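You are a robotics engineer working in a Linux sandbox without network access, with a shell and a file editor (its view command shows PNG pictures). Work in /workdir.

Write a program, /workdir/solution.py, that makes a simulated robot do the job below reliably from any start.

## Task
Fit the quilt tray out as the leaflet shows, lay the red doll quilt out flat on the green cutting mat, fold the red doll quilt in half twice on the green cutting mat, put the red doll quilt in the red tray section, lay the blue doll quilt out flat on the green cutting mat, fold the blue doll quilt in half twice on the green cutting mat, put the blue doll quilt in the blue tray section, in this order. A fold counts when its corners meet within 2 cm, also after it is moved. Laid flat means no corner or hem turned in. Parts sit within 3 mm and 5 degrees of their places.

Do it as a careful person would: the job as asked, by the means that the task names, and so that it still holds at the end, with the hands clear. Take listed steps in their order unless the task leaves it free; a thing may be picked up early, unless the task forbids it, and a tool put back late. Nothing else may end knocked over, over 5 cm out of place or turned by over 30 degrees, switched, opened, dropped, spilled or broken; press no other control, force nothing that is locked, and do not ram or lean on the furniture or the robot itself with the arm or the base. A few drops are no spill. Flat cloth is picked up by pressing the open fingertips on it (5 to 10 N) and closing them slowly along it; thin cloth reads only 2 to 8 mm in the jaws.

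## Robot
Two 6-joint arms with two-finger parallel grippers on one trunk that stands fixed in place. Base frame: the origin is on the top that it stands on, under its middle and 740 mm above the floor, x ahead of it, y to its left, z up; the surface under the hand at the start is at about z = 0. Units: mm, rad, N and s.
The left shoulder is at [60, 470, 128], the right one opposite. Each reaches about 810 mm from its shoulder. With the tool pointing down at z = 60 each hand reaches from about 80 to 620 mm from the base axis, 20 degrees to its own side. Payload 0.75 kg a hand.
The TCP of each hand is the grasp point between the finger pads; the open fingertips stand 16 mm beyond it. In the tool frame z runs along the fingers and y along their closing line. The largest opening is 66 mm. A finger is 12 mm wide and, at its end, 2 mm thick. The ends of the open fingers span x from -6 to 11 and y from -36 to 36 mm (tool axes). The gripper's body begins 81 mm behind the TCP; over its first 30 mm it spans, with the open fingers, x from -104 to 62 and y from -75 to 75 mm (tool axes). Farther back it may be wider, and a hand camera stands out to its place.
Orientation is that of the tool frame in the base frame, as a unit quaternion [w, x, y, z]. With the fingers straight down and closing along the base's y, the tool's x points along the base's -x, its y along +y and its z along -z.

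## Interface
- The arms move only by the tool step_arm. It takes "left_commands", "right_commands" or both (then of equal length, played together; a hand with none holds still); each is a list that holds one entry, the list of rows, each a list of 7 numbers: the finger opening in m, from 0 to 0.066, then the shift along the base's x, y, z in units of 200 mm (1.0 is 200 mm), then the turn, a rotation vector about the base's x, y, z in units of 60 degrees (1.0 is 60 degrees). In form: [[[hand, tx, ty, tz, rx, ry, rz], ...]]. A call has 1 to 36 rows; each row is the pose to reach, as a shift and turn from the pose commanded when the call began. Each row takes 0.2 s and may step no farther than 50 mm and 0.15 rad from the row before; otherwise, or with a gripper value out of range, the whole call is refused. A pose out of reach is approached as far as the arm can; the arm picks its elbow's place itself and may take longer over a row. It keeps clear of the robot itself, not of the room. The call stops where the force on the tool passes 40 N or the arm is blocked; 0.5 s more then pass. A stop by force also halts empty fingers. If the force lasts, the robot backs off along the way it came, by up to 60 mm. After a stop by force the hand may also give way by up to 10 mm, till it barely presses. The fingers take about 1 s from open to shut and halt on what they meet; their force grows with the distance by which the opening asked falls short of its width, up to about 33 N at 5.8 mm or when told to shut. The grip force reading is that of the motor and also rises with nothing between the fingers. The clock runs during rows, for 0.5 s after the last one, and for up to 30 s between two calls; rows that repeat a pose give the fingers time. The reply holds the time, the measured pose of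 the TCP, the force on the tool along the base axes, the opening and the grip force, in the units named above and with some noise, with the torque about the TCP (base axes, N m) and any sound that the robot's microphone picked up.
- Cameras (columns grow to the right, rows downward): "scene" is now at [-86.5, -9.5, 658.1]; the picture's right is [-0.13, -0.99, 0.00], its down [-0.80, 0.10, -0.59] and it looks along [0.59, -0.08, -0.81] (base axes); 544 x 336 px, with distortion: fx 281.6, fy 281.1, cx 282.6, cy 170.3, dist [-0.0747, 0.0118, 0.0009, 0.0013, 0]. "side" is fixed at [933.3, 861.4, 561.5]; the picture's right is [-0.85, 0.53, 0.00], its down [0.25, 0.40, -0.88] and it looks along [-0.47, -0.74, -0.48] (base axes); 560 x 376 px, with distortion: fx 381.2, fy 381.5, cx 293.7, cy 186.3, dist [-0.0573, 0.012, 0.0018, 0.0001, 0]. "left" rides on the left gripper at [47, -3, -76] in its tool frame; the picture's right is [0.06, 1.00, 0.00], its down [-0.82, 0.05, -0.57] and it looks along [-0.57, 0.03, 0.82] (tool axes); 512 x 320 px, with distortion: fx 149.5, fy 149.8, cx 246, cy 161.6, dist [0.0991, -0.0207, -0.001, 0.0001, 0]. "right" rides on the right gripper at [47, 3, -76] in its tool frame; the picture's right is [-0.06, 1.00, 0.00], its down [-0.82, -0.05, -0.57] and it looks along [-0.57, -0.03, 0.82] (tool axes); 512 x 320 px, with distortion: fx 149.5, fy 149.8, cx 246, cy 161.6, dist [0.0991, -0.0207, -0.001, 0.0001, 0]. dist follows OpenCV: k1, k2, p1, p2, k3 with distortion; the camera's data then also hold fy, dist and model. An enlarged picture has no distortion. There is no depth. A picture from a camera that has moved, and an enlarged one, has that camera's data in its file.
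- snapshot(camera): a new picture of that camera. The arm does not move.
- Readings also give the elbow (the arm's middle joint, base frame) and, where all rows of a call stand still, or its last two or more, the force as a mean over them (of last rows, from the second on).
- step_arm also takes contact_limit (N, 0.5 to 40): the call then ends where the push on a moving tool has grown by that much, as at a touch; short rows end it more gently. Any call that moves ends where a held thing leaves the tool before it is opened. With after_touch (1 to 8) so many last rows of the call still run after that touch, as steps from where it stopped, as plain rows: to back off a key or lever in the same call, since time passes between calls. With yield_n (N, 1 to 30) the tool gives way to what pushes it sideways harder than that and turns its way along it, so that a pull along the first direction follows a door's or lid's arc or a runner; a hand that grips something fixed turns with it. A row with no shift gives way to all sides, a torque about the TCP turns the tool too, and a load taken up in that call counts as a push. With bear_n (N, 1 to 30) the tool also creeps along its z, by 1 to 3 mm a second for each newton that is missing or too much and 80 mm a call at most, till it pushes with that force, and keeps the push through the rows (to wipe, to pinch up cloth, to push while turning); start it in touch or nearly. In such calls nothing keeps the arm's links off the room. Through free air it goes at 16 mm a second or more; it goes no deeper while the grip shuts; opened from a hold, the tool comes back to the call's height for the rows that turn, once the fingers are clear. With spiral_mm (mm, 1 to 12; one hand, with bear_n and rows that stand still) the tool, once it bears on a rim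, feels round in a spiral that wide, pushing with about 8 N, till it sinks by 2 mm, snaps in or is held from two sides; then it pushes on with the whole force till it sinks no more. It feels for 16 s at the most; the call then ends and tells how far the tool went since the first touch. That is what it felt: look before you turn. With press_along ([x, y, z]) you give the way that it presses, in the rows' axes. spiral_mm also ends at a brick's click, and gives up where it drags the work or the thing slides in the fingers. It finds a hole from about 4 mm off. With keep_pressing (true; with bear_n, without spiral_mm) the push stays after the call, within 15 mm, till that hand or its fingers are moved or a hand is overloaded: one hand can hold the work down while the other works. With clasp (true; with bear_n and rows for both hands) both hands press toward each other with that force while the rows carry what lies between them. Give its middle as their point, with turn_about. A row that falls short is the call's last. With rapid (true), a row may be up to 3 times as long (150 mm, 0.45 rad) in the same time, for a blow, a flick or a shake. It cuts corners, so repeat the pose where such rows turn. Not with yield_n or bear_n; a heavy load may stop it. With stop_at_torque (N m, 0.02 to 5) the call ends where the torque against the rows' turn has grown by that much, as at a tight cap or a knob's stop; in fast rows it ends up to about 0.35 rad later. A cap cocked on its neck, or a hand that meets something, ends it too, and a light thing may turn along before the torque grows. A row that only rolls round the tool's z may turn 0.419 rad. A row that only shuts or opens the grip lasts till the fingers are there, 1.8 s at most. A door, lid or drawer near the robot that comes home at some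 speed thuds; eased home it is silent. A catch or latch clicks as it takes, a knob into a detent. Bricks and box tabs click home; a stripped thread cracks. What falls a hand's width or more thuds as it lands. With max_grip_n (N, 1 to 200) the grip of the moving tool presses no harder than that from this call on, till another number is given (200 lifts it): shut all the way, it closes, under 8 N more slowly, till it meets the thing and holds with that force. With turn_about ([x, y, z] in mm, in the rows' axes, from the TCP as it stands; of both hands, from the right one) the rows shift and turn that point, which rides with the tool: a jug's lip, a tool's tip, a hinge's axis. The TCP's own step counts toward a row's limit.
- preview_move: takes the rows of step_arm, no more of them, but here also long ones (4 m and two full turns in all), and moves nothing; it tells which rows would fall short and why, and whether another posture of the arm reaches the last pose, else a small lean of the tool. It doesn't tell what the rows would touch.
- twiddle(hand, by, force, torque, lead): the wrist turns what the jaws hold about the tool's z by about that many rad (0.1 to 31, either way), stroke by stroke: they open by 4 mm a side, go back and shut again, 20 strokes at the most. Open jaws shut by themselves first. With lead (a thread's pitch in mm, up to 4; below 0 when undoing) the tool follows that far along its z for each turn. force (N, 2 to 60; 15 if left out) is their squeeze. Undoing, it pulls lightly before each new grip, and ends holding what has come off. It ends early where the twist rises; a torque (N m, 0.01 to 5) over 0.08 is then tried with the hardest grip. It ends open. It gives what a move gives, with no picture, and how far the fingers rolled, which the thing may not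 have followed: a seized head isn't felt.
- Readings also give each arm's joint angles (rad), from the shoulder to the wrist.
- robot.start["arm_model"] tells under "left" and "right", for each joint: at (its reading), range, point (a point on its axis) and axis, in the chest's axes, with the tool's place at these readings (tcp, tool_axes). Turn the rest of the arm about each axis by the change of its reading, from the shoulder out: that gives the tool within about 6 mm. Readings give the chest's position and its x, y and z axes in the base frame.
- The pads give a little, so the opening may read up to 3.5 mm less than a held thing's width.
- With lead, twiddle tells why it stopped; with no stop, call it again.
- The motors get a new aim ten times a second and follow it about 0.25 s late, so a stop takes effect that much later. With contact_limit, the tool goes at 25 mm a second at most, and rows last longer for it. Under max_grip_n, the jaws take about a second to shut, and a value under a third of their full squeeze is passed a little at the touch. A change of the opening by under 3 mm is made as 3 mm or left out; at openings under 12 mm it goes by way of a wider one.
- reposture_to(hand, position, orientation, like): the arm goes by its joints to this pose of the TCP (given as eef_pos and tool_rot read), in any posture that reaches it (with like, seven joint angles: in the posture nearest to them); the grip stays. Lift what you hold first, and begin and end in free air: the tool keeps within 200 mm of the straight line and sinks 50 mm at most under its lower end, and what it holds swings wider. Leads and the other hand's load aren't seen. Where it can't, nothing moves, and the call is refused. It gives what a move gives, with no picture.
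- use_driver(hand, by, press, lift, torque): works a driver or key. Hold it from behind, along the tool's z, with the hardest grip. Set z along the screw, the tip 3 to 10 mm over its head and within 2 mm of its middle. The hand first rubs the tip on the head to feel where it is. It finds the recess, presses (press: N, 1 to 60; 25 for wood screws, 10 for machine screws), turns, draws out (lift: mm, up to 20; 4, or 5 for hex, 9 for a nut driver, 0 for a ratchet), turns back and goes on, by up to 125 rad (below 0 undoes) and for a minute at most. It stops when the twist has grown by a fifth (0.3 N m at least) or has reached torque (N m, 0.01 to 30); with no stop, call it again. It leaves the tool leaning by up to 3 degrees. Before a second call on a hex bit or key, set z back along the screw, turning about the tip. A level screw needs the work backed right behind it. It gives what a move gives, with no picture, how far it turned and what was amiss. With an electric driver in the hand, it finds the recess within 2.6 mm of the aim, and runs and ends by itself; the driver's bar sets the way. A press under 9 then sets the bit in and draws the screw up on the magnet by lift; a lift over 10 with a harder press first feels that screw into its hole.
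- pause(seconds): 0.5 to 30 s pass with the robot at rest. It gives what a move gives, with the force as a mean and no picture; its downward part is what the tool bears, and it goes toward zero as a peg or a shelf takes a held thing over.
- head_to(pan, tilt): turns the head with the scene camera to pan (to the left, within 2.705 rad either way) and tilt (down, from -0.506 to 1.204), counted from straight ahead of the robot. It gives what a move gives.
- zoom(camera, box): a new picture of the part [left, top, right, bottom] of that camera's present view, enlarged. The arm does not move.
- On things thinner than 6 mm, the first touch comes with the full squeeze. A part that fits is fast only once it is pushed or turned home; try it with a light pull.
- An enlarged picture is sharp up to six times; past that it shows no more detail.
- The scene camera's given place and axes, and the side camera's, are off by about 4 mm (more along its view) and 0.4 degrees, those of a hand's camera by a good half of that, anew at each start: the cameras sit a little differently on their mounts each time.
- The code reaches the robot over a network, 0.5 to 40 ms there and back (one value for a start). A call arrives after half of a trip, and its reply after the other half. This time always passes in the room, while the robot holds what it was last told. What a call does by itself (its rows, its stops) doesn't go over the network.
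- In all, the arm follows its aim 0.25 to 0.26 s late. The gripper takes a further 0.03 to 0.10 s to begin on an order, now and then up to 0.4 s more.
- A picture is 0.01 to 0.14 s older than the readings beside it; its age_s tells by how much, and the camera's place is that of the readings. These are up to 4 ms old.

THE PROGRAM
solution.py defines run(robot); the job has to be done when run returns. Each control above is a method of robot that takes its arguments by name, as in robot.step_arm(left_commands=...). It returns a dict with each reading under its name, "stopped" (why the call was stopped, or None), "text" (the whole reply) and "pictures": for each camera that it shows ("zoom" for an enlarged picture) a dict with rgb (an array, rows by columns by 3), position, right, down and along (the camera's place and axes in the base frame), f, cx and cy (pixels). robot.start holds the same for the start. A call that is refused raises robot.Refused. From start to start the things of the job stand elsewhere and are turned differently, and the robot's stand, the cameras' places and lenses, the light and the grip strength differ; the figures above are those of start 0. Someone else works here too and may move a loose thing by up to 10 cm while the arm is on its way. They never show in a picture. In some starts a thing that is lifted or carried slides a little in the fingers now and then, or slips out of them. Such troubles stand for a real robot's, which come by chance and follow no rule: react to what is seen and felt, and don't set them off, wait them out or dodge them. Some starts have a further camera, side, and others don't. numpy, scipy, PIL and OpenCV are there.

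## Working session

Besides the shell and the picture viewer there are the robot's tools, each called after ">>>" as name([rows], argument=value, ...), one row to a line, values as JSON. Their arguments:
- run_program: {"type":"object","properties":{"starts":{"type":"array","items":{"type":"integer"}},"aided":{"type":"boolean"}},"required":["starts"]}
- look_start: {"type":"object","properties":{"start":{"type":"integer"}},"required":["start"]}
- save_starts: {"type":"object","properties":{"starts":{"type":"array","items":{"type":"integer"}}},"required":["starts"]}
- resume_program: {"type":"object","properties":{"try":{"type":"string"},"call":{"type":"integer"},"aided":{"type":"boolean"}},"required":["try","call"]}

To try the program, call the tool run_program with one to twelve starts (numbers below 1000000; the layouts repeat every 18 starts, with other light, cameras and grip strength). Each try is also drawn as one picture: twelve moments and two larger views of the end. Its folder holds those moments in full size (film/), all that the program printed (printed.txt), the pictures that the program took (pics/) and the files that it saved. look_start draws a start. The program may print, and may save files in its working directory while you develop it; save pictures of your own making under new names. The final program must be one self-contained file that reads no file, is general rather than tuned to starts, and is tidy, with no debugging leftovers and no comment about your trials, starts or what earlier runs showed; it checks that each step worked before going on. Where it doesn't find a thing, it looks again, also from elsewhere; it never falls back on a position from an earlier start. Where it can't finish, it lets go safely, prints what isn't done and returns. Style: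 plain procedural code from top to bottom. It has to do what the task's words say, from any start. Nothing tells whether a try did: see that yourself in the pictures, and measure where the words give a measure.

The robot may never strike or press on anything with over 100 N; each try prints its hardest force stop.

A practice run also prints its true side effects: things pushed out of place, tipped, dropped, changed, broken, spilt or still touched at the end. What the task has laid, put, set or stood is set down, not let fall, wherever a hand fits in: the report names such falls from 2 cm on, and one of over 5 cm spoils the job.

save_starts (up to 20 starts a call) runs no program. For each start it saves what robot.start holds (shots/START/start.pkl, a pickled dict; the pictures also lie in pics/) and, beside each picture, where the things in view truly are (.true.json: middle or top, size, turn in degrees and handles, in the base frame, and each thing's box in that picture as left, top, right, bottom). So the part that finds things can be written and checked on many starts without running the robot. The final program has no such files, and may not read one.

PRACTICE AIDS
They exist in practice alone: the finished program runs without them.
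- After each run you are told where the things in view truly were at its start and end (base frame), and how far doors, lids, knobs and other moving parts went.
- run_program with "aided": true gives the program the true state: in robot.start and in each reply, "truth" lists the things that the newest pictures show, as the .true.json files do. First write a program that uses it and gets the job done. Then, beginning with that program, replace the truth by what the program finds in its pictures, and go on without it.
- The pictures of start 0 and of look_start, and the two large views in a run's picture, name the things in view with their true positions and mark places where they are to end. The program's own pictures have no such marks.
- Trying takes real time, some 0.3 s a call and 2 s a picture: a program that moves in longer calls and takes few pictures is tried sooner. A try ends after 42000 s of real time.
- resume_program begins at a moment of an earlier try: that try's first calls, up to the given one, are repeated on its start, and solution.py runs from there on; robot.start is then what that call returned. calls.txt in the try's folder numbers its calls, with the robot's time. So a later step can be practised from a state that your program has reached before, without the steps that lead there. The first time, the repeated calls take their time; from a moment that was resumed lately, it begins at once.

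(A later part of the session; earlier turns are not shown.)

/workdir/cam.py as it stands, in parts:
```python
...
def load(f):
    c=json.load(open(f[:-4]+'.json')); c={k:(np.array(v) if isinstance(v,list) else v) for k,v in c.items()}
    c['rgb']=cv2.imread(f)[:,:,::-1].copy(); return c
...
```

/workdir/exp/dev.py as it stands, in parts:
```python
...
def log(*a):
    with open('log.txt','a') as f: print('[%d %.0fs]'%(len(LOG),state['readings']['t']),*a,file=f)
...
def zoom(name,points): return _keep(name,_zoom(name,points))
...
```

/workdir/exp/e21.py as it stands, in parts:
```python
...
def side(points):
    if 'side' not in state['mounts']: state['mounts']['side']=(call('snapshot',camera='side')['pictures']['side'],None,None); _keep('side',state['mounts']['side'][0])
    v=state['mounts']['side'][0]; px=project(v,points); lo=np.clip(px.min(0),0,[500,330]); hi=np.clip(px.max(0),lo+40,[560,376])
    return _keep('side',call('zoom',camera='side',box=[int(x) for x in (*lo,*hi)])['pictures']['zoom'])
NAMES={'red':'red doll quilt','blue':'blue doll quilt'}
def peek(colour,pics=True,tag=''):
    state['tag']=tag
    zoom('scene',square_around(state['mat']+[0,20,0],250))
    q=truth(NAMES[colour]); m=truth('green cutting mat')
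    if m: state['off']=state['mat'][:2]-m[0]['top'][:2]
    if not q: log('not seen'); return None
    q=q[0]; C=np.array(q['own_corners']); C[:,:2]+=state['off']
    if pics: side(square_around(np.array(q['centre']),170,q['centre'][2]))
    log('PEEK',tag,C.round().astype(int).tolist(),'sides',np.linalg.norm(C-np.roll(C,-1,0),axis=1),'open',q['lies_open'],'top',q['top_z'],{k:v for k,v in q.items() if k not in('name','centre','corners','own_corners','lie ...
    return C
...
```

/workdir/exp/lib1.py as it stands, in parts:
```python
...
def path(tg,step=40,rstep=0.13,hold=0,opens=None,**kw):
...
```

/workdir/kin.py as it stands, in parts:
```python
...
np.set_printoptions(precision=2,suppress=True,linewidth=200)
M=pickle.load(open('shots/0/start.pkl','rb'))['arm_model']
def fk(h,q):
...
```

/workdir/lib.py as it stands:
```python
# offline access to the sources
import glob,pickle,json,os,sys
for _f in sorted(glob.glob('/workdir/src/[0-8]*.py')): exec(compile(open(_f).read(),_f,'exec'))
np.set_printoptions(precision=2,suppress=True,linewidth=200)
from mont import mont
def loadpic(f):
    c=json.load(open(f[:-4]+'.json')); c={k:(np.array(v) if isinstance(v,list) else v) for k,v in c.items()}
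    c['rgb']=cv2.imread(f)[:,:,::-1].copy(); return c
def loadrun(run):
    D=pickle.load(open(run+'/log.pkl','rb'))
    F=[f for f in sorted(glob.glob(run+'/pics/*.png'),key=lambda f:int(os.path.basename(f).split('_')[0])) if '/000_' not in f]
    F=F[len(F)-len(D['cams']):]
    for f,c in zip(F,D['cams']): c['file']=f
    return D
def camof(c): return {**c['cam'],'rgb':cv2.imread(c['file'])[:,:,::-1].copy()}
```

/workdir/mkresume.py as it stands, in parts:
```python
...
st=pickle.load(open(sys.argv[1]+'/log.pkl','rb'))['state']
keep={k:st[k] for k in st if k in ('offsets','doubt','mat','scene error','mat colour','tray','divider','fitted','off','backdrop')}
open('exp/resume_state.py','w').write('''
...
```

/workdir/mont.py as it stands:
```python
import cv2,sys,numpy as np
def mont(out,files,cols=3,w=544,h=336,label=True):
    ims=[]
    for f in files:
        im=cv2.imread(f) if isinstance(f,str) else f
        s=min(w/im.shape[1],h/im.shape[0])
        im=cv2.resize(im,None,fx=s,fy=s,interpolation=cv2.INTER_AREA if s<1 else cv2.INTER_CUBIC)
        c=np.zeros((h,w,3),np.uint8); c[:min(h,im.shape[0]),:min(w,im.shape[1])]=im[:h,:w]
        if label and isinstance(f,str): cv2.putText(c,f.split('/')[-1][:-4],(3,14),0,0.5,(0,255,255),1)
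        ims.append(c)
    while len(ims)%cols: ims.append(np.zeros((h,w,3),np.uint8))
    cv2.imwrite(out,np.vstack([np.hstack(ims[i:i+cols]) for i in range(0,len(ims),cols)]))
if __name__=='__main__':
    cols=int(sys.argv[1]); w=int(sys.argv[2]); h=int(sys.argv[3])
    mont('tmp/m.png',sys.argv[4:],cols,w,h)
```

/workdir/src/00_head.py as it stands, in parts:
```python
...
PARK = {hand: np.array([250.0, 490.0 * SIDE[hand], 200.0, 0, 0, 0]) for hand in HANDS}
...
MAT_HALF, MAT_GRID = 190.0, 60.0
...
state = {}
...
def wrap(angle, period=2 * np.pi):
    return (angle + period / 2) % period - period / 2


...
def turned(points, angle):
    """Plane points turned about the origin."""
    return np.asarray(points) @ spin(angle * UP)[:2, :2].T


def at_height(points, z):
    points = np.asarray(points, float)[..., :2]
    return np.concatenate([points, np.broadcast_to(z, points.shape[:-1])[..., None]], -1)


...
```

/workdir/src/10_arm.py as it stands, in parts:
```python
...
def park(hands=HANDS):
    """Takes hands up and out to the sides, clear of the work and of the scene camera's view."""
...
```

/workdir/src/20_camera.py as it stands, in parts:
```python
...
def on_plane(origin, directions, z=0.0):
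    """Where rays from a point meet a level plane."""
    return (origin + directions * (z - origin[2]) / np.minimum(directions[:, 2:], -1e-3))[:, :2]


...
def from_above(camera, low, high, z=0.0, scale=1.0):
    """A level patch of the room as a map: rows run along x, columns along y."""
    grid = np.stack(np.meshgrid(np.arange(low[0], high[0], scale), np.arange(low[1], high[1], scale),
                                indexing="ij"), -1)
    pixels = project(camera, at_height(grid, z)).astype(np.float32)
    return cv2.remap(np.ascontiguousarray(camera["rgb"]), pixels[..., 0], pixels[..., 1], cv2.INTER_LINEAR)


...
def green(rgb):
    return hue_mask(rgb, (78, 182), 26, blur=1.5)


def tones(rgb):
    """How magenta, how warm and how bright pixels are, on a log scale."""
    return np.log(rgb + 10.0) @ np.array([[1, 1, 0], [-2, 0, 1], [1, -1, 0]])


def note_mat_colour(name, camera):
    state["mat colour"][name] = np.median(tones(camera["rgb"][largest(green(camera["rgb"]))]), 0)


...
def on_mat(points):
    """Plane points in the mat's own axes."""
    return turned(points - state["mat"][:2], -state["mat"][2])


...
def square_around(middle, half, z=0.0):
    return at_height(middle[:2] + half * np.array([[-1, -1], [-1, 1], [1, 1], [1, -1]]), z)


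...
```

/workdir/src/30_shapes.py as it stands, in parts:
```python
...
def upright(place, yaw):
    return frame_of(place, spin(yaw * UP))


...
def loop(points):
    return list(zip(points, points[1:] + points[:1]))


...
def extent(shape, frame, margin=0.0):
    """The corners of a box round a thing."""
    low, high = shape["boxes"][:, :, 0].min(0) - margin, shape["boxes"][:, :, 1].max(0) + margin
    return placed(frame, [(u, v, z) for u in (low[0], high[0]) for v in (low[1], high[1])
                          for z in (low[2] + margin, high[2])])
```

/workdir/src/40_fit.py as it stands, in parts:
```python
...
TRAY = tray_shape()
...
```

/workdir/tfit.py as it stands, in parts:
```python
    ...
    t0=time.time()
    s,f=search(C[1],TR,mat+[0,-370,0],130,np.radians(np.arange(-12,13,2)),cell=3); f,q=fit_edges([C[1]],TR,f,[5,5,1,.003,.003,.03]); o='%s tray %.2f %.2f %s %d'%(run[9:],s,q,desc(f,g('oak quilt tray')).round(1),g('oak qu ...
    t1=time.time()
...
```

View /workdir/tmp/m.png

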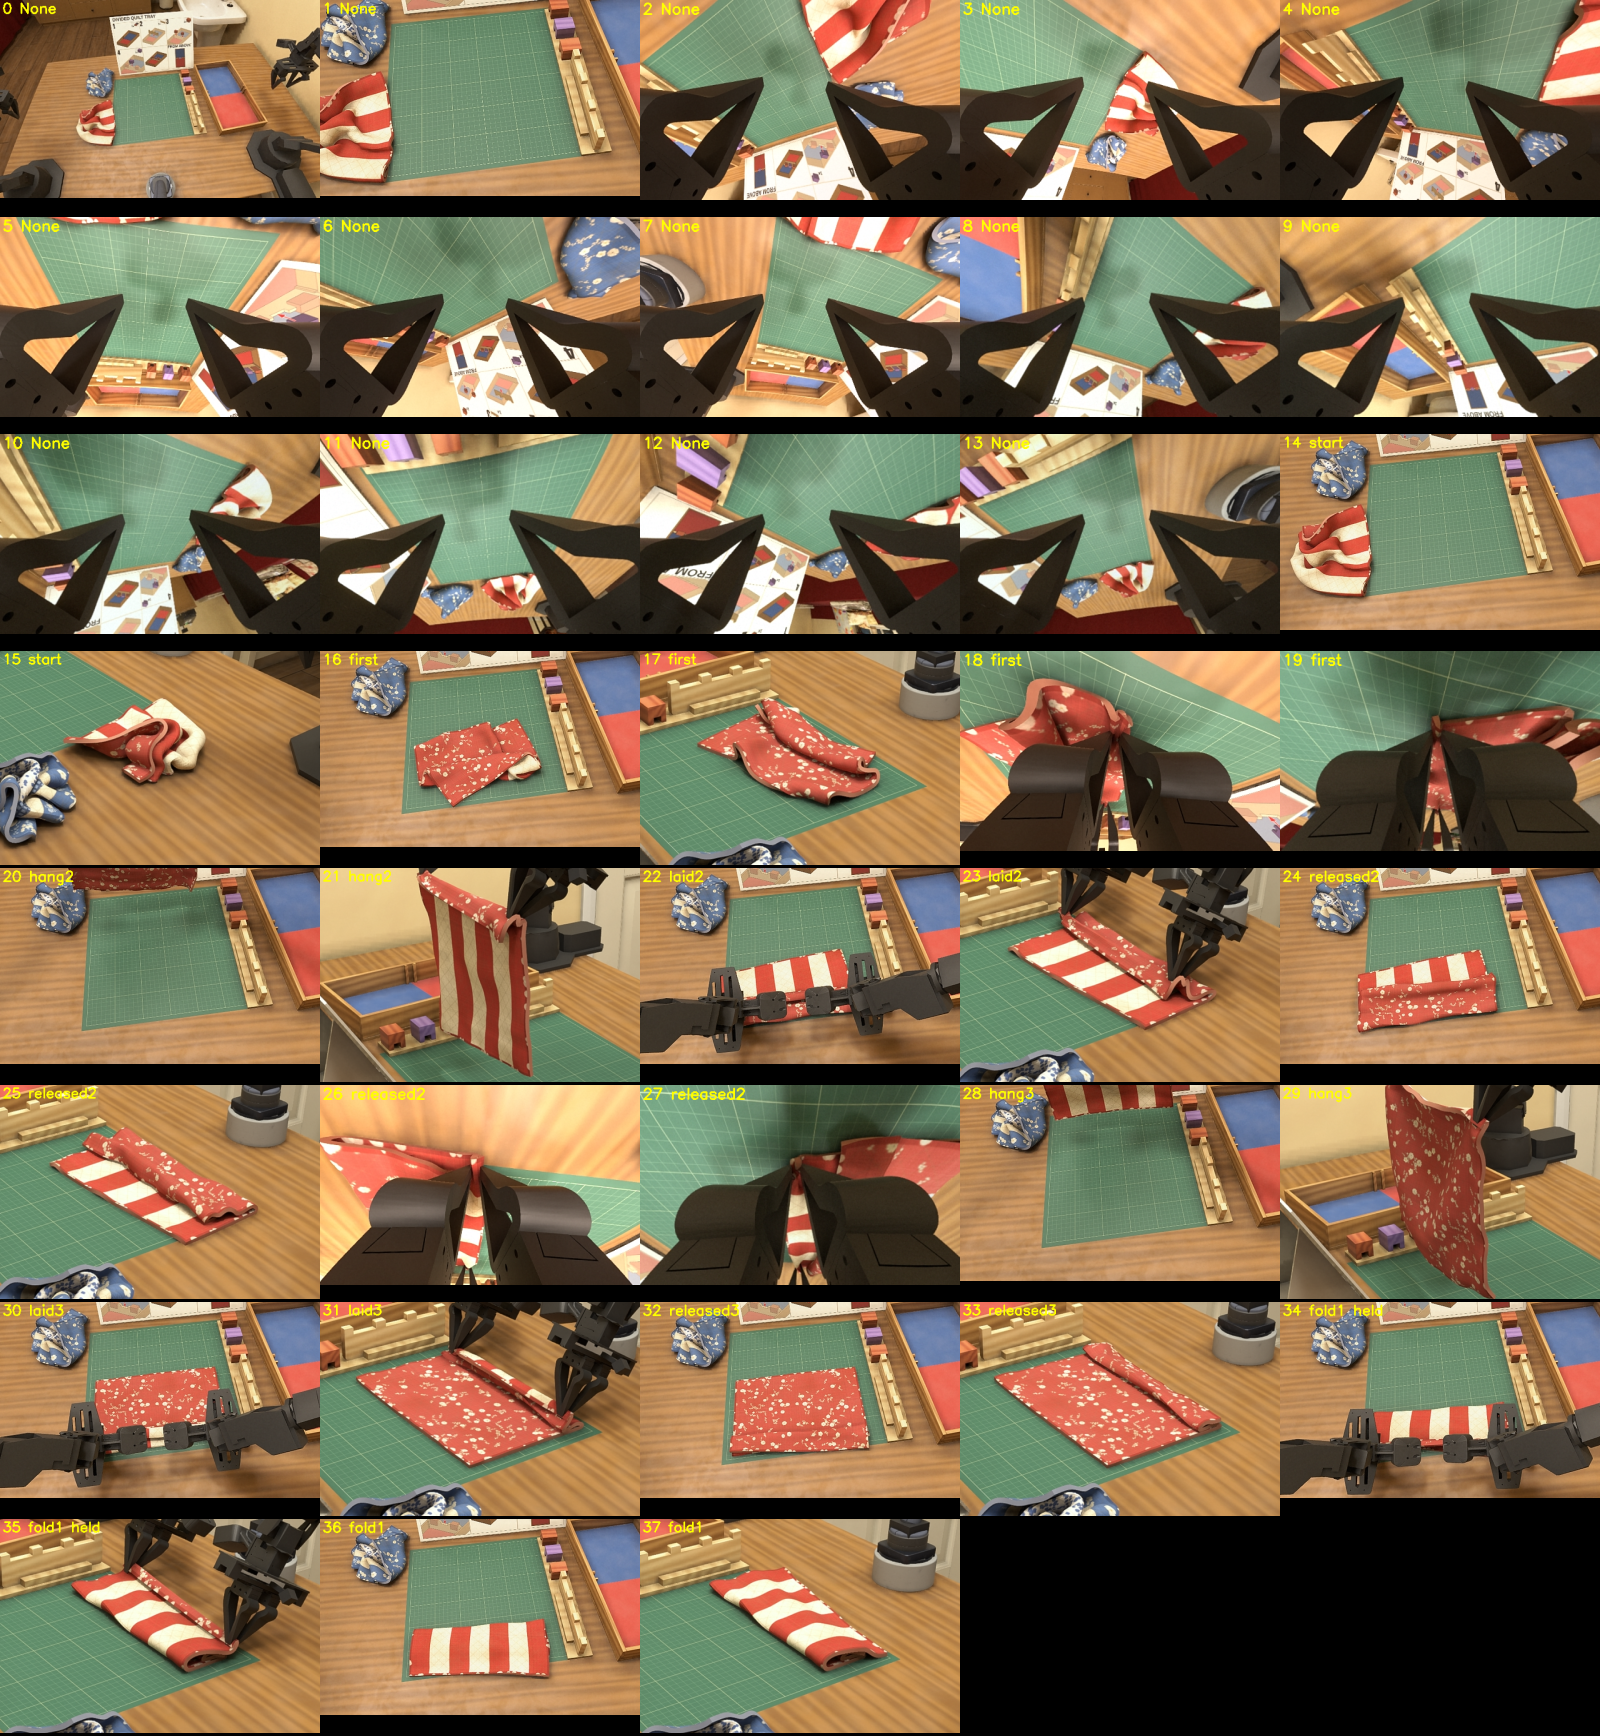

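```bash
cd /workdir && cat > tmp/c1.py <<'E'
import sys; sys.path.insert(0,'/workdir')
from lib import *
ims=[]
for s in range(18):
    c=loadpic(f'shots/{s}/pics/000_scene.png')
    m=from_above(c,(100,-330),(760,480),0,2.5)[::-1,::-1]
    ims.append(m[:,:,::-1].copy())
mont('tmp/m.png',ims,6,324,264)
E
python3 tmp/c1.py; ls runs/011_start20 runs/011_start20/pics | head -30; grep -h PEEK runs/015_start0/log.txt | cut -c1-220 | head -20
```

```text
runs/011_start20:
calls.txt
film
film.png
log.pkl
log.txt
pics
printed.txt
solution.py

runs/011_start20/pics:
000_left.json
000_left.png
000_right.json
000_right.png
000_scene.json
000_scene.png
000_side.json
000_side.png
002_scene.json
002_scene.png
003_zoom.json
003_zoom.png
005_left.json
005_left.png
008_left.json
008_left.png
010_left.json
010_left.png
013_left.json
[6 175s] PEEK start [[397, -131, 5], [398, 167, 3], [208, 171, 17], [179, -122, 10]] sides [298.  190.6 294.5 218.2] open 0.77 top 21.0 {}
[16 200s] PEEK hang [[495, -115, 318], [504, 171, 319], [557, 169, 50], [526, -126, 51]] sides [286.1 274.2 296.6 269. ] open 0.2 top 323.0 {}
[21 206s] PEEK laid [[233, -117, 22], [241, 179, 17], [508, 165, 3], [492, -132, 3]] sides [296.2 267.7 297.4 260.1] open 0.98 top 22.0 {}
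[26 214s] PEEK released [[217, -117, 3], [232, 179, 4], [508, 165, 3], [492, -132, 3]] sides [296.4 276.4 297.4 275.4] open 1.0 top 7.0 {}
[35 234s] PEEK fold1 held [[228, -118, 3], [248, 179, 3], [253, 182, 21], [234, -112, 25]] sides [297.7  18.9 294.6  23.6] open 0.48 top 27.0 {}
[40 243s] PEEK fold1 [[227, -118, 3], [246, 178, 3], [239, 180, 10], [215, -114, 7]] sides [296.6  10.1 295.   13.3] open 0.51 top 18.0 {}
[48 252s] PEEK fold2 mid [[226, -104, 3], [249, 191, 5], [236, 93, 137], [215, -100, 7]] sides [295.9 164.9 233.6  12.4] open 0.43 top 141.0 {}
[51 255s] PEEK fold2 held [[226, -104, 3], [188, 39, 3], [241, -128, 26], [214, -100, 7]] sides [148.  176.7  43.3  13.3] open 0.33 top 44.0 {}
[54 261s] PEEK fold2 open [[226, -104, 3], [188, 39, 3], [243, -132, 17], [214, -100, 7]] sides [148.  180.2  44.3  13.3] open 0.34 top 47.0 {}
[58 268s] PEEK fold2 [[226, -104, 3], [188, 39, 3], [243, -132, 10], [214, -100, 7]] sides [148.  179.8  43.3  13.3] open 0.34 top 42.0 {}
[68 281s] PEEK stow pinched [[229, -99, 3], [188, 20, 3], [238, -110, 12], [219, -97, 14]] sides [125.9 139.6  23.1  15. ] open 0.33 top 40.0 {}
[71 282s] PEEK stow lifted [[226, -105, 3], [186, 4, 3], [220, -80, 45], [215, -102, 8]] sides [116.1  99.9  43.3  12.4] open 0.31 top 89.0 {}
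[74 287s] PEEK stow over [[230.0, -122.0, 3.0], [173.0, -294.0, 76.0], [206.0, -363.0, 198.0], [189.0, -243.0, 34.0]] [244.0, -251.0, 105.0] 238.0
[77 290s] PEEK stow down [[241.0, -131.0, 3.0], [162.0, -289.0, 54.0], [212.0, -440.0, 10.0], [186.0, -237.0, 22.0]] [245.0, -282.0, 47.0] 82.0
[80 292s] PEEK stow open [[242.0, -132.0, 3.0], [163.0, -293.0, 55.0], [213.0, -441.0, 9.0], [186.0, -238.0, 22.0]] [244.0, -280.0, 44.0] 82.0
[84 296s] PEEK stowed [[242.0, -132.0, 3.0], [163.0, -293.0, 55.0], [213.0, -441.0, 9.0], [186.0, -238.0, 22.0]] [244.0, -280.0, 44.0] 82.0
```

View /workdir/tmp/m.png

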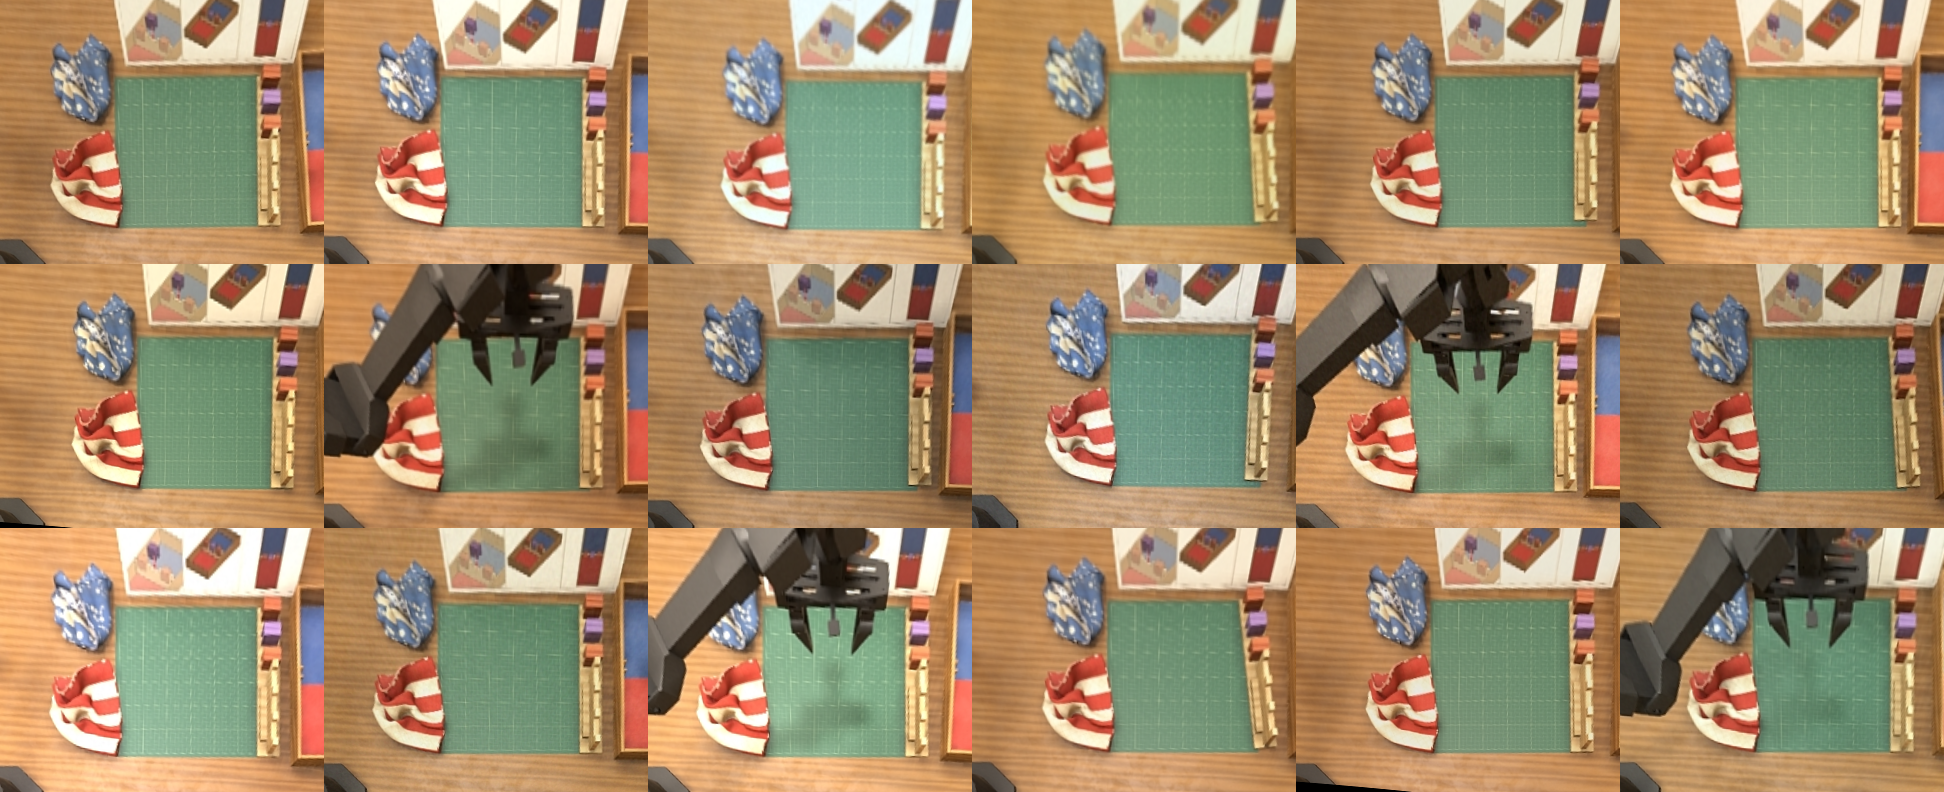

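```bash
cd /workdir && cat > tmp/c2.py <<'E'
import sys; sys.path.insert(0,'/workdir')
from lib import *
ims=[]
for s in (0,2,3,8,9,12):
    c=loadpic(f'shots/{s}/pics/000_scene.png')
    m=from_above(c,(140,-260),(590,440),0,1.5)
    m2=from_above(c,(140,130),(700,440),0,1.5)
    px=np.vstack([m.reshape(-1,3),m2.reshape(-1,3),m2.reshape(-1,3)])
    g=green(m); T=tones(px); mat=np.median(tones(m[g]),0); wood=np.median(tones(m[:20].reshape(-1,3)),0)
    print(s,mat,wood-mat)
    im=np.zeros((400,500,3),np.uint8)
    u=((T[:,1]-mat[1]+0.9)*170).astype(int).clip(0,499); v=(399-(T[:,0]-mat[0]+0.3)*200).astype(int).clip(0,399)
    im[v,u]=px[:,::-1]
    for a in np.arange(-0.5,2,0.5):
        cv2.line(im,(int((a+0.9)*170),0),(int((a+0.9)*170),399),(70,70,70)); cv2.line(im,(0,int(399-(a+0.3)*200)),(499,int(399-(a+0.3)*200)),(70,70,70))
    ims.append(im)
mont('tmp/m.png',ims,3,500,400)
E
python3 tmp/c2.py
```

```text
0 [-0.47 -0.01  5.03] [0.38 0.66 0.04]
2 [-0.44 -0.13  5.18] [0.35 0.63 0.04]
3 [-0.54  0.02  5.09] [0.37 0.65 0.02]
8 [-0.45 -0.09  4.95] [0.37 0.66 0.03]
9 [-0.45 -0.19  5.05] [0.39 0.65 0.04]
12 [-0.42 -0.06  5.23] [0.37 0.65 0.05]
```

View /workdir/tmp/m.png

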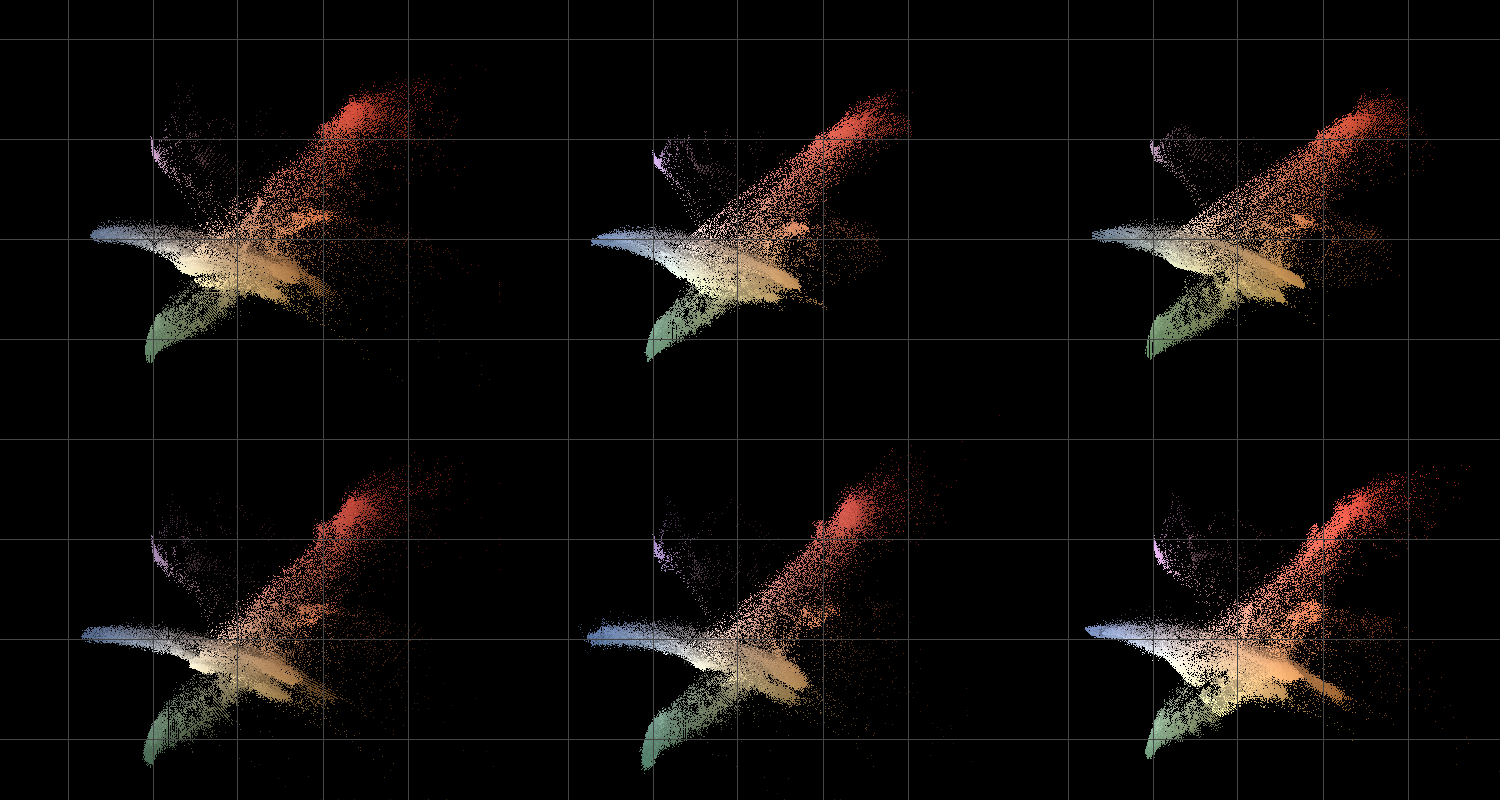

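```bash
cd /workdir && python3 - <<'E'
from lib import *
import collections,re
C=collections.Counter()
for r in glob.glob('runs/0[12]*'):
    try: D=pickle.load(open(r+'/log.pkl','rb'))
    except Exception: continue
    for l in D['log']:
        s=l['r'].get('stopped')
        if s: C[re.sub(r'[-\d.]+','#',s)[:200]]+=1
for k,v in C.most_common(): print(v,k)
D=loadrun('runs/015_start0')
print([cv2.imread(c['file']).shape for c in D['cams'][:6]])
S=pickle.load(open('shots/0/start.pkl','rb'))
print([ (j['range']) for j in S['arm_model']['left']['joints']] if 'joints' in S['arm_model']['left'] else S['arm_model']['left'])
E
sed -n 1,22p exp/cl3.py | cut -c1-260; cat exp/e21_.py
```

```text
29 stopped in row # (right hand): the force on the tool changed by as much as was asked; the commanded pose now lies on the row's line, as far along as the tool got
4 stopped in row # (right hand): it sank and bears again, or is held from two sides; the commanded pose is now the measured one
2 stopped in row # (right hand): the held thing left the tool; the commanded pose is now the measured one
1 stopped in row # (left hand): the held thing left the tool; the commanded pose is now the measured one
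1 stopped in row # (right hand): the force on the tool passed its limit at # N (the readings are from after the stop); the commanded pose is now the measured one
1 stopped in row # (left hand): the arm was blocked; the commanded pose is now the measured one
1 stopped in row # (left hand): the force on the tool passed its limit at # N (the readings are from after the stop) (hand on the other arm); the commanded pose is now the measured one
1 stopped in row # (left hand): the force on the tool passed its limit at # N (the readings are from after the stop); the commanded pose is now the measured one
[(336, 544, 3), (320, 512, 3), (320, 512, 3), (333, 544, 3), (376, 560, 3), (375, 560, 3)]
{'at': [0.00175, -0.06545, 0.0, 1.73119, -0.00175, 1.49121, 0.00175], 'range': [[-3.05433, 3.05433], [-1.81514, 1.22173], [0.0, 0.0], [0.03491, 3.10669], [-3.05433, 3.05433], [-1.8326, 2.19911], [-3.05433, 3.05433]], 'point': [[60.0, 470.0, -48.0], [60.0, 470.0, 0.0], [60.0, 470.0, 0.0], [99.8, 469.9, 303.3], [298.9, 469.6, 284.3], [398.4, 469.4, 274.9], [396.8, 469.6, 170.1]], 'axis': [[0.0, 0.0, -1.0], [0.0018, 1.0, 0.0], [0.0, 0.0, 0.0], [0.0018, 1.0, 0.0], [-0.9955, 0.0018, 0.0948], [0.0019, 1.0, 0.0018], [0.0153, -0.0018, 0.9999]], 'slides': [False, False, False, False, False, False, False], 'tcp': [395.4, 469.8, 75.1], 'tool_axes': [[-0.9999, -0.0006, 0.0145], [-0.0006, 1.0, 0.0018], [-0.0145, 0.0018, -0.9999]]}
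def pack(tag,pics=True,u=None):
    C=peek('red',pics,tag); q=truth(NAMES['red'])[0]; B=np.array(q['corners'])[:,:2]+state['off']
    o=np.argsort(-B[:,1]); F=B[o[:2]].mean(0); R=B[o[2:]].mean(0); u=unit(R-F); n=turned(u,np.pi/2)
    d=C[:,:2]-C[0,:2]; log('REL',tag,'along',(d@u)[[3,2,1]],'across',(d@n)[[3,2,1]],'len %.0f'%np.linalg.norm(R-F),'SPREAD %.0f'%max(np.linalg.norm(a-b) for a in d for b in d))
    return F,u,n,C
def scoop4(h,edge,u,bite,w,pin=18,most=0.8,press=4,high=70,steps=12):
    yaw=outward(h,edge)+wrap(bearing(u)+np.pi/2-outward(h,edge),np.pi)
    def at(w):
        l=min(most,np.arcsin(min(1,pin/max(w,1)))); return np.r_[edge+u*(bite-w/2*np.cos(l)),w/2*np.sin(l),yaw,u*l]
    p=at(w); state['opening'][h]=w
    move({h:[raised(where(h),max(0,high-where(h)[2])),raised(p,high),raised(p,35)]})
    move({h:raised(p,7)},step=12,rest=1)
    hold_still([h],8,bear_n=press,press_along=[0,0,-1])
    def outer(): q=where(h); l=np.hypot(*q[4:]); return np.r_[(q[:2]-edge)@u-gap(h)/2*np.cos(l),q[2]-gap(h)/2*np.sin(l)]
    log('  outer',outer()); side(square_around(edge,60,10))
    ws=np.linspace(w,12,steps+1); off=np.r_[where(h)[:3]-p[:3],0,0,0]
    poses=[at(x)+off for x in ws]; rows=rows_along(h,poses)
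    for r,x in zip(rows,ws[1:]): r[0]=x/1000
    rows+=[[0.0]+rows[-1][1:]]
    r=call('step_arm',**{h+'_commands':[rows]}); state['opening'][h]=0
    log('  closed gap',gap(h),'outer',outer(),state['readings'][h+'_wrist_force'],r['stopped'])
    if r['stopped']: hold_still([h],2)
def stroke(p,v,length,press,tag):
    h='right'; yaw=outward(h,p)+wrap(bearing(v)+np.pi/2-outward(h,p),np.pi); P=lambda s,z:reaching(h,np.r_[p+v*s,z],yaw)
    move({h:[raised(where(h),max(0,70-where(h)[2])),P(0,70),P(0,35)]})
    hold_still([h],12,bear_n=press,press_along=[0,0,-1]); z=where(h)[2]; pack(tag+' pressed z%.0f'%z,False)
    if length:
        now=where(h); move({h:now+np.r_[v*length,0,0,0,0]},step=4,rest=1); pack(tag+' stroked',False)
    move({h:raised(where(h),55)},step=10); return pack(tag+' lifted')
def main():
    restore(); F,u,n,C=pack('start',False); grip(['right'],30)
    F,u,n,C=stroke(F+u*28-n*30,u,0,5,'pat')
    F,u,n,C=stroke(F+u*28+n*40,u,0,5,'pat kink')
    F,u,n,C=stroke(F+u*75-n*35,u,16,2,'smooth')
    F,u,n,C=stroke(F+u*90-n*35,-u,12,6,'back')
run=guarded(main)
```

```bash
cd /workdir && cat > src/50_see_cloth.py <<'E'

# ---------------------------------------------------------------- seeing the quilts

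CELL = 1.5
SHORT_SIDE, LONG_SIDE, LAYER = 275.0, 298.0, 7.0


def table_limits():
    return state["mat"][:2] + [-290, -340], state["mat"][:2] + [420, 580]


def table_cells():
    low, high = table_limits()
    return np.stack(np.meshgrid(np.arange(low[0], high[0], CELL), np.arange(low[1], high[1], CELL), indexing="ij"), -1)


def filled(points):
    """The table's cells inside the hull of plane points."""
    mask = np.zeros(table_cells().shape[:2], np.uint8)
    corners = np.round((points - table_limits()[0]) / CELL).astype(np.int32)[:, ::-1]
    return cv2.fillConvexPoly(mask, cv2.convexHull(np.ascontiguousarray(corners)), 1) > 0


def fabrics(camera):
    """The table's tones, where they may be fabric of any kind, and where surely red or blue fabric."""
    smooth = cv2.GaussianBlur(from_above(camera, *table_limits(), 0.0, CELL).astype(np.float32), (0, 0), 0.8)
    tone = tones(smooth) - camera["mat colour"]
    magenta, warm, bright = np.moveaxis(tone, -1, 0)
    red = (magenta > 0.65) & (warm > 0.55)
    blue = (magenta > 0.3) & (warm < -0.05) & (bright > -1.3)
    cream = (magenta > 0.15) & (warm - 0.6 * bright < 0.3) & (bright > -0.5)
    covered = (magenta > 0.27) & (bright > -0.9) & (abs(on_mat(table_cells())).max(-1) < MAT_HALF - 5)
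    return tone, red | blue | cream | covered, {"red": red, "blue": blue}


def quilt_mask(camera, colour):
    """The table's cells behind a quilt; whatever looks as it did in the backdrop is left out."""
    tone, fabric, dyed = fabrics(camera)
    if "fixtures" in state:
        fabric &= ~(state["fixtures"] & (abs(tone - state["backdrop"]).max(-1) < 0.2))
    tray = extent(TRAY, state["tray"], 4)
    fabric &= ~filled(on_plane(camera["position"], tray - camera["position"]))
    fabric = ndimage.binary_opening(ndimage.binary_closing(fabric, iterations=2), iterations=3) & fabric
    dyed = {name: ndimage.binary_opening(mask & fabric, iterations=2) for name, mask in dyed.items()}
    away = {name: ndimage.distance_transform_edt(~mask) * CELL if mask.any() else np.inf for name, mask in dyed.items()}
    own = fabric & (away[colour] <= np.minimum(np.minimum(away["red"], away["blue"]), 70))
    labels, count = ndimage.label(ndimage.binary_fill_holes(ndimage.binary_closing(own, iterations=3)))
    votes = np.bincount(labels[dyed[colour]], minlength=count + 1)
    votes[0] = votes[labels[-8]] = 0
    return (labels == np.argmax(votes)) & (votes.max() * CELL ** 2 > 1500)


def table_view():
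    return zoom("scene", at_height(np.array(np.meshgrid(*np.transpose(table_limits()))).T.reshape(-1, 2), 0.0))


def note_backdrop():
    """Records what on the table looks like fabric, but is no quilt."""
    camera = table_view()
    state["backdrop"], fabric, _ = fabrics(camera)
    quilts = ndimage.binary_dilation(quilt_mask(camera, "red") | quilt_mask(camera, "blue"), iterations=3)
    state["fixtures"] = ndimage.binary_dilation(fabric & ~quilts, iterations=3) & ~quilts


def outline_of(camera, mask, thickness):
    """The outline of a slab that hides those cells: anticlockwise, in steps of 2 mm."""
    shrink = 1 - thickness / camera["position"][2]
    foot = (camera["position"][:2] - table_limits()[0]) / CELL * (1 - shrink)
    top = cv2.warpAffine(mask.astype(np.float32), np.c_[np.eye(2) * shrink, foot[::-1]], mask.shape[::-1]) > 0.5
    contours, _ = cv2.findContours((mask & top).astype(np.uint8), cv2.RETR_EXTERNAL, cv2.CHAIN_APPROX_NONE)
    points = max(contours, key=len)[:, 0, ::-1] * CELL + table_limits()[0]
    points = ndimage.gaussian_filter1d(points, 1.0, axis=0, mode="wrap")
    points = points if cv2.contourArea(points.astype(np.float32), oriented=True) > 0 else points[::-1]
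    way = np.r_[0, np.cumsum(np.linalg.norm(np.diff(points, axis=0), axis=1))]
    return np.stack([np.interp(np.arange(0, way[-1], 2.0), way, column) for column in points.T], 1)


def quilt_outline(colour, thickness=LAYER):
    """Looks for a quilt on the mat, then all over the table; gives its outline, or None."""
    park()
    view = square_around(state["mat"] + [-10, 25, 0], MAT_HALF + 45)
    camera = zoom("scene", view)
    mask = quilt_mask(camera, colour)
    if not mask.any() or (ndimage.binary_dilation(mask, iterations=3) & ~filled(view[:, :2])).any():
        camera = table_view()
        mask = quilt_mask(camera, colour)
    return outline_of(camera, mask, thickness) if mask.any() else None


def line_through(points):
    """A point on the straight line that fits points, and its direction, which is theirs."""
    fit = cv2.fitLine(points.astype(np.float32), cv2.DIST_HUBER, 1.0, 0.01, 0.01)[:, 0].astype(float)
    return fit[2:], fit[:2] * np.sign(fit[:2] @ (points[-1] - points[0]))


def crossing(first, second):
    return first[0] + first[1] * np.linalg.lstsq(np.c_[first[1], -second[1]], second[0] - first[0], rcond=None)[0][0]


def four_corners(outline):
    """The corners of the four-sided figure that fits an outline, anticlockwise from the near right one."""
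    middle, _, angle = cv2.minAreaRect(outline.astype(np.float32))
    own = turned(outline - middle, -wrap(np.radians(angle), np.pi / 2))
    ends = [np.argmax(own @ way) for way in ((-1, -1), (1, -1), (1, 1), (-1, 1))]
    sides = [np.roll(outline, -start, 0)[:max((end - start) % len(outline), 12)] for start, end in loop(ends)]
    lines = [line_through(side[len(side) // 12:-(len(side) // 12)]) for side in sides]
    return np.array([crossing(lines[index - 1], lines[index]) for index in range(4)])


def side_lengths(corners):
    return np.linalg.norm(np.roll(corners, -1, 0) - corners, axis=1)


def roughness(outline, corners):
    """How far an outline and a figure's sides part at the most."""
    sides = np.vstack([np.linspace(start, end, 150) for start, end in loop(list(corners))])
    apart = np.linalg.norm(outline[:, None] - sides, axis=2)
    return max(apart.min(0).max(), apart.min(1).max())
E
cat > tmp/v1.py <<'E'
import sys; sys.path.insert(0,'/workdir')
from lib import *
ims=[]
def draw(cam,outs,txt=''):
    m=from_above(cam,*table_limits(),0.0,CELL)[:,:,::-1].copy()
    for o,col in outs:
        if o is not None: cv2.polylines(m,[np.round((o-table_limits()[0])/CELL)[:,::-1].astype(np.int32)],True,col,1)
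    m=m[::-1,::-1].copy(); cv2.putText(m,txt,(4,20),0,0.7,(0,255,255),2); return m
for s in (2,3,6,8,9,12,13,15):
    c=loadpic(f'shots/{s}/pics/000_scene.png'); T=json.load(open(f'shots/{s}/pics/000_scene.true.json')); T=T if isinstance(T,list) else T['things']
    state.clear(); state['mat colour']={}; note_mat_colour('scene',c); c['mat colour']=state['mat colour']['scene']
    m=[t for t in T if t['name']=='green cutting mat'][0]; t=[t for t in T if t['name']=='oak quilt tray'][0]
    state['mat']=np.r_[m['top'][:2],0]; state['tray']=upright(at_height(t['centre'],0),wrap(np.radians(t['yaw'])+np.pi/2,np.pi))
    outs=[]
    for col in ('red','blue'):
        k=quilt_mask(c,col); outs.append((outline_of(c,k,7) if k.any() else None,(0,255,255)))
    ims.append(draw(c,outs,str(s))[0:420,100:500])
mont('tmp/m.png',ims,4,400,420)
E
python3 tmp/v1.py
```

```text
(no output)
```

View /workdir/tmp/m.png

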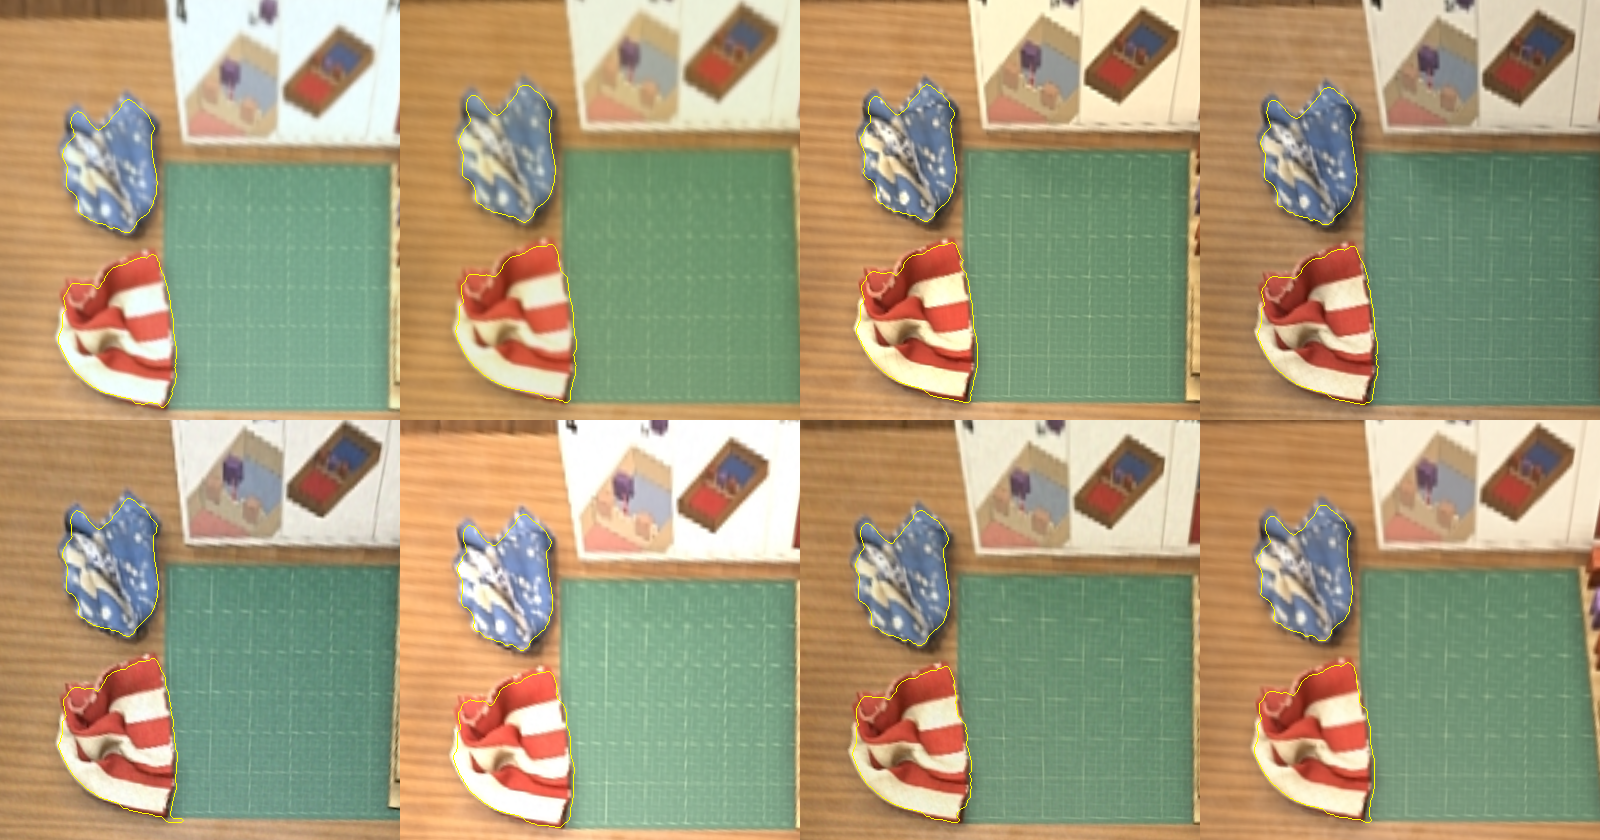

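```bash
cd /workdir && cat > tmp/v2.py <<'E'
import sys; sys.path.insert(0,'/workdir')
from lib import *
ims=[]
def draw(cam,outs,txt=''):
    m=from_above(cam,*table_limits(),0.0,CELL)[:,:,::-1].copy()
    for o,col in outs:
        if o is not None: cv2.polylines(m,[np.round((o-table_limits()[0])/CELL)[:,::-1].astype(np.int32)],True,col,1)
    m=m[::-1,::-1].copy(); cv2.putText(m,txt,(210,150),0,0.6,(0,255,255),2); return m
tray=loadrun('runs/016_start0')['state']['tray']
for run in ('013','014','015','016','023','024','025'):
    D=loadrun(f'runs/{run}_start0'); state.clear(); state.update(D['state']); state['tray']=tray
    for c in D['cams']:
        if c['name']!='scene' or not c['tag'] or not c['truth']: continue
        if np.linalg.norm(c['tools']['left'][0]-PARK['left'][:3])>40 or np.linalg.norm(c['tools']['right'][0]-PARK['right'][:3])>40: continue
        q=[t for t in c['truth'] if t['name']=='red doll quilt']
        if not q or 'stow' in c['tag']: continue
        cam=camof(c); C=np.array(q[0]['own_corners']); C[:,:2]+=state['off']
        k=quilt_mask(cam,'red'); o=outline_of(cam,k,7 if q[0]['top_z']<12 else 16); F=four_corners(o)
        err=[ (f-C[np.argmin(np.linalg.norm(C[:,:2]-f,axis=1)),:2]).round().astype(int).tolist() for f in F]
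        print(run,c['tag'],q[0]['lies_open'],q[0]['top_z'],side_lengths(F).round(),'rough %.0f'%roughness(o,F),err)
        ims.append(draw(cam,[(o,(0,255,255)),(F,(255,0,0))],run+c['tag'])[130:470,200:540])
mont('tmp/m.png',ims[:24],6,300,300)
E
python3 tmp/v2.py
```

```text
013 start 0.35 68.0 [260. 168. 121. 179.] rough 27 [[-45, -15], [16, -7], [-23, 13], [-63, 68]]
013 first 0.51 47.0 [146. 300. 199. 223.] rough 48 [[-18, -13], [-4, -1], [28, 60], [12, 9]]
013 released2 0.57 35.0 [159. 288. 130. 303.] rough 11 [[-85, -9], [0, 1], [-6, -5], [-59, 10]]
013 released3 0.77 21.0 [214. 297. 186. 297.] rough 10 [[3, -7], [-1, 0], [-6, -1], [-2, -4]]
013 fold1 0.44 26.0 [120. 308. 103. 300.] rough 9 [[9, -10], [129, -20], [68, 4], [2, -2]]
014 start 0.77 21.0 [214. 296. 186. 298.] rough 10 [[3, -8], [-1, 0], [-6, -1], [-2, -3]]
015 start 0.77 21.0 [214. 297. 186. 297.] rough 10 [[3, -7], [-1, 0], [-6, -1], [-2, -4]]
015 released 1.0 7.0 [278. 297. 280. 302.] rough 4 [[3, -5], [6, 2], [3, 2], [0, 1]]
015 fold1 0.51 18.0 [138. 299. 138. 301.] rough 6 [[-6, -2], [131, -11], [131, -9], [1, 1]]
015 fold2 0.34 42.0 [136. 145. 161. 243.] rough 32 [[-18, -10], [114, 22], [181, -5], [35, 62]]
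015 fold2 0.34 42.0 [138. 145. 161. 244.] rough 31 [[-20, -10], [115, 22], [180, -5], [34, 63]]
015 fold2 0.34 42.0 [137. 149. 175. 251.] rough 26 [[-17, -11], [117, 20], [185, -3], [26, 68]]
015 fold2 0.34 42.0 [145.  87. 137. 124.] rough 33 [[-29, -3], [115, 18], [137, 77], [39, -51]]
016 start 0.51 18.0 [138. 299. 138. 301.] rough 6 [[-7, -1], [131, -11], [131, -9], [1, 1]]
016 fold2 0.27 40.0 [149. 151. 138. 157.] rough 8 [[-1, -1], [141, -12], [145, 123], [8, 138]]
016 fold2 0.27 40.0 [149. 150. 137. 158.] rough 7 [[-2, -2], [140, -11], [146, 123], [9, 137]]
016 fold2 0.27 40.0 [155. 155. 139. 162.] rough 9 [[-4, -2], [144, -12], [146, 127], [8, 140]]
016 fold2 0.27 40.0 [149.  94. 142. 100.] rough 7 [[-2, -2], [140, -11], [144, 67], [3, 80]]
023 flat 1.0 7.0 [277. 297. 280. 302.] rough 4 [[4, -5], [5, 2], [3, 2], [-1, 1]]
023 fold1 1.0 8.0 [276. 299. 279. 301.] rough 5 [[1, -4], [1, 0], [-3, 6], [-4, 1]]
023 fold2 1.0 8.0 [276. 298. 279. 301.] rough 4 [[1, -4], [2, 0], [-3, 6], [-4, 1]]
023 fold2 1.0 8.0 [277. 297. 279. 302.] rough 5 [[0, -4], [1, 1], [-3, 5], [-3, 1]]
023 fold2 1.0 8.0 [282. 302. 283. 306.] rough 6 [[-2, -5], [5, 0], [0, 9], [-5, 4]]
023 fold2 1.0 8.0 [278. 103. 276. 111.] rough 4 [[2, -4], [5, 0], [7, 103], [7, 107]]
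024 flat 1.0 7.0 [277. 297. 280. 302.] rough 4 [[3, -5], [5, 2], [3, 2], [-1, 1]]
025 flat 1.0 7.0 [277. 297. 280. 302.] rough 4 [[3, -5], [5, 2], [3, 2], [-1, 1]]
025 fold1 0.52 20.0 [140. 300. 133. 309.] rough 11 [[-8, -3], [132, -5], [130, -15], [-3, -4]]
025 fold2 0.27 46.0 [139. 151. 135. 160.] rough 10 [[-22, -143], [116, -151], [115, 0], [-7, 2]]
025 fold2 0.27 46.0 [139. 151. 135. 160.] rough 9 [[-22, -143], [116, -151], [115, 0], [-6, 2]]
025 fold2 0.27 46.0 [146. 155. 138. 160.] rough 11 [[-26, -145], [120, -151], [118, 4], [-8, 0]]
025 fold2 0.27 46.0 [ 87. 148.  93. 163.] rough 10 [[344, -421], [426, -451], [433, -303], [352, -258]]
```

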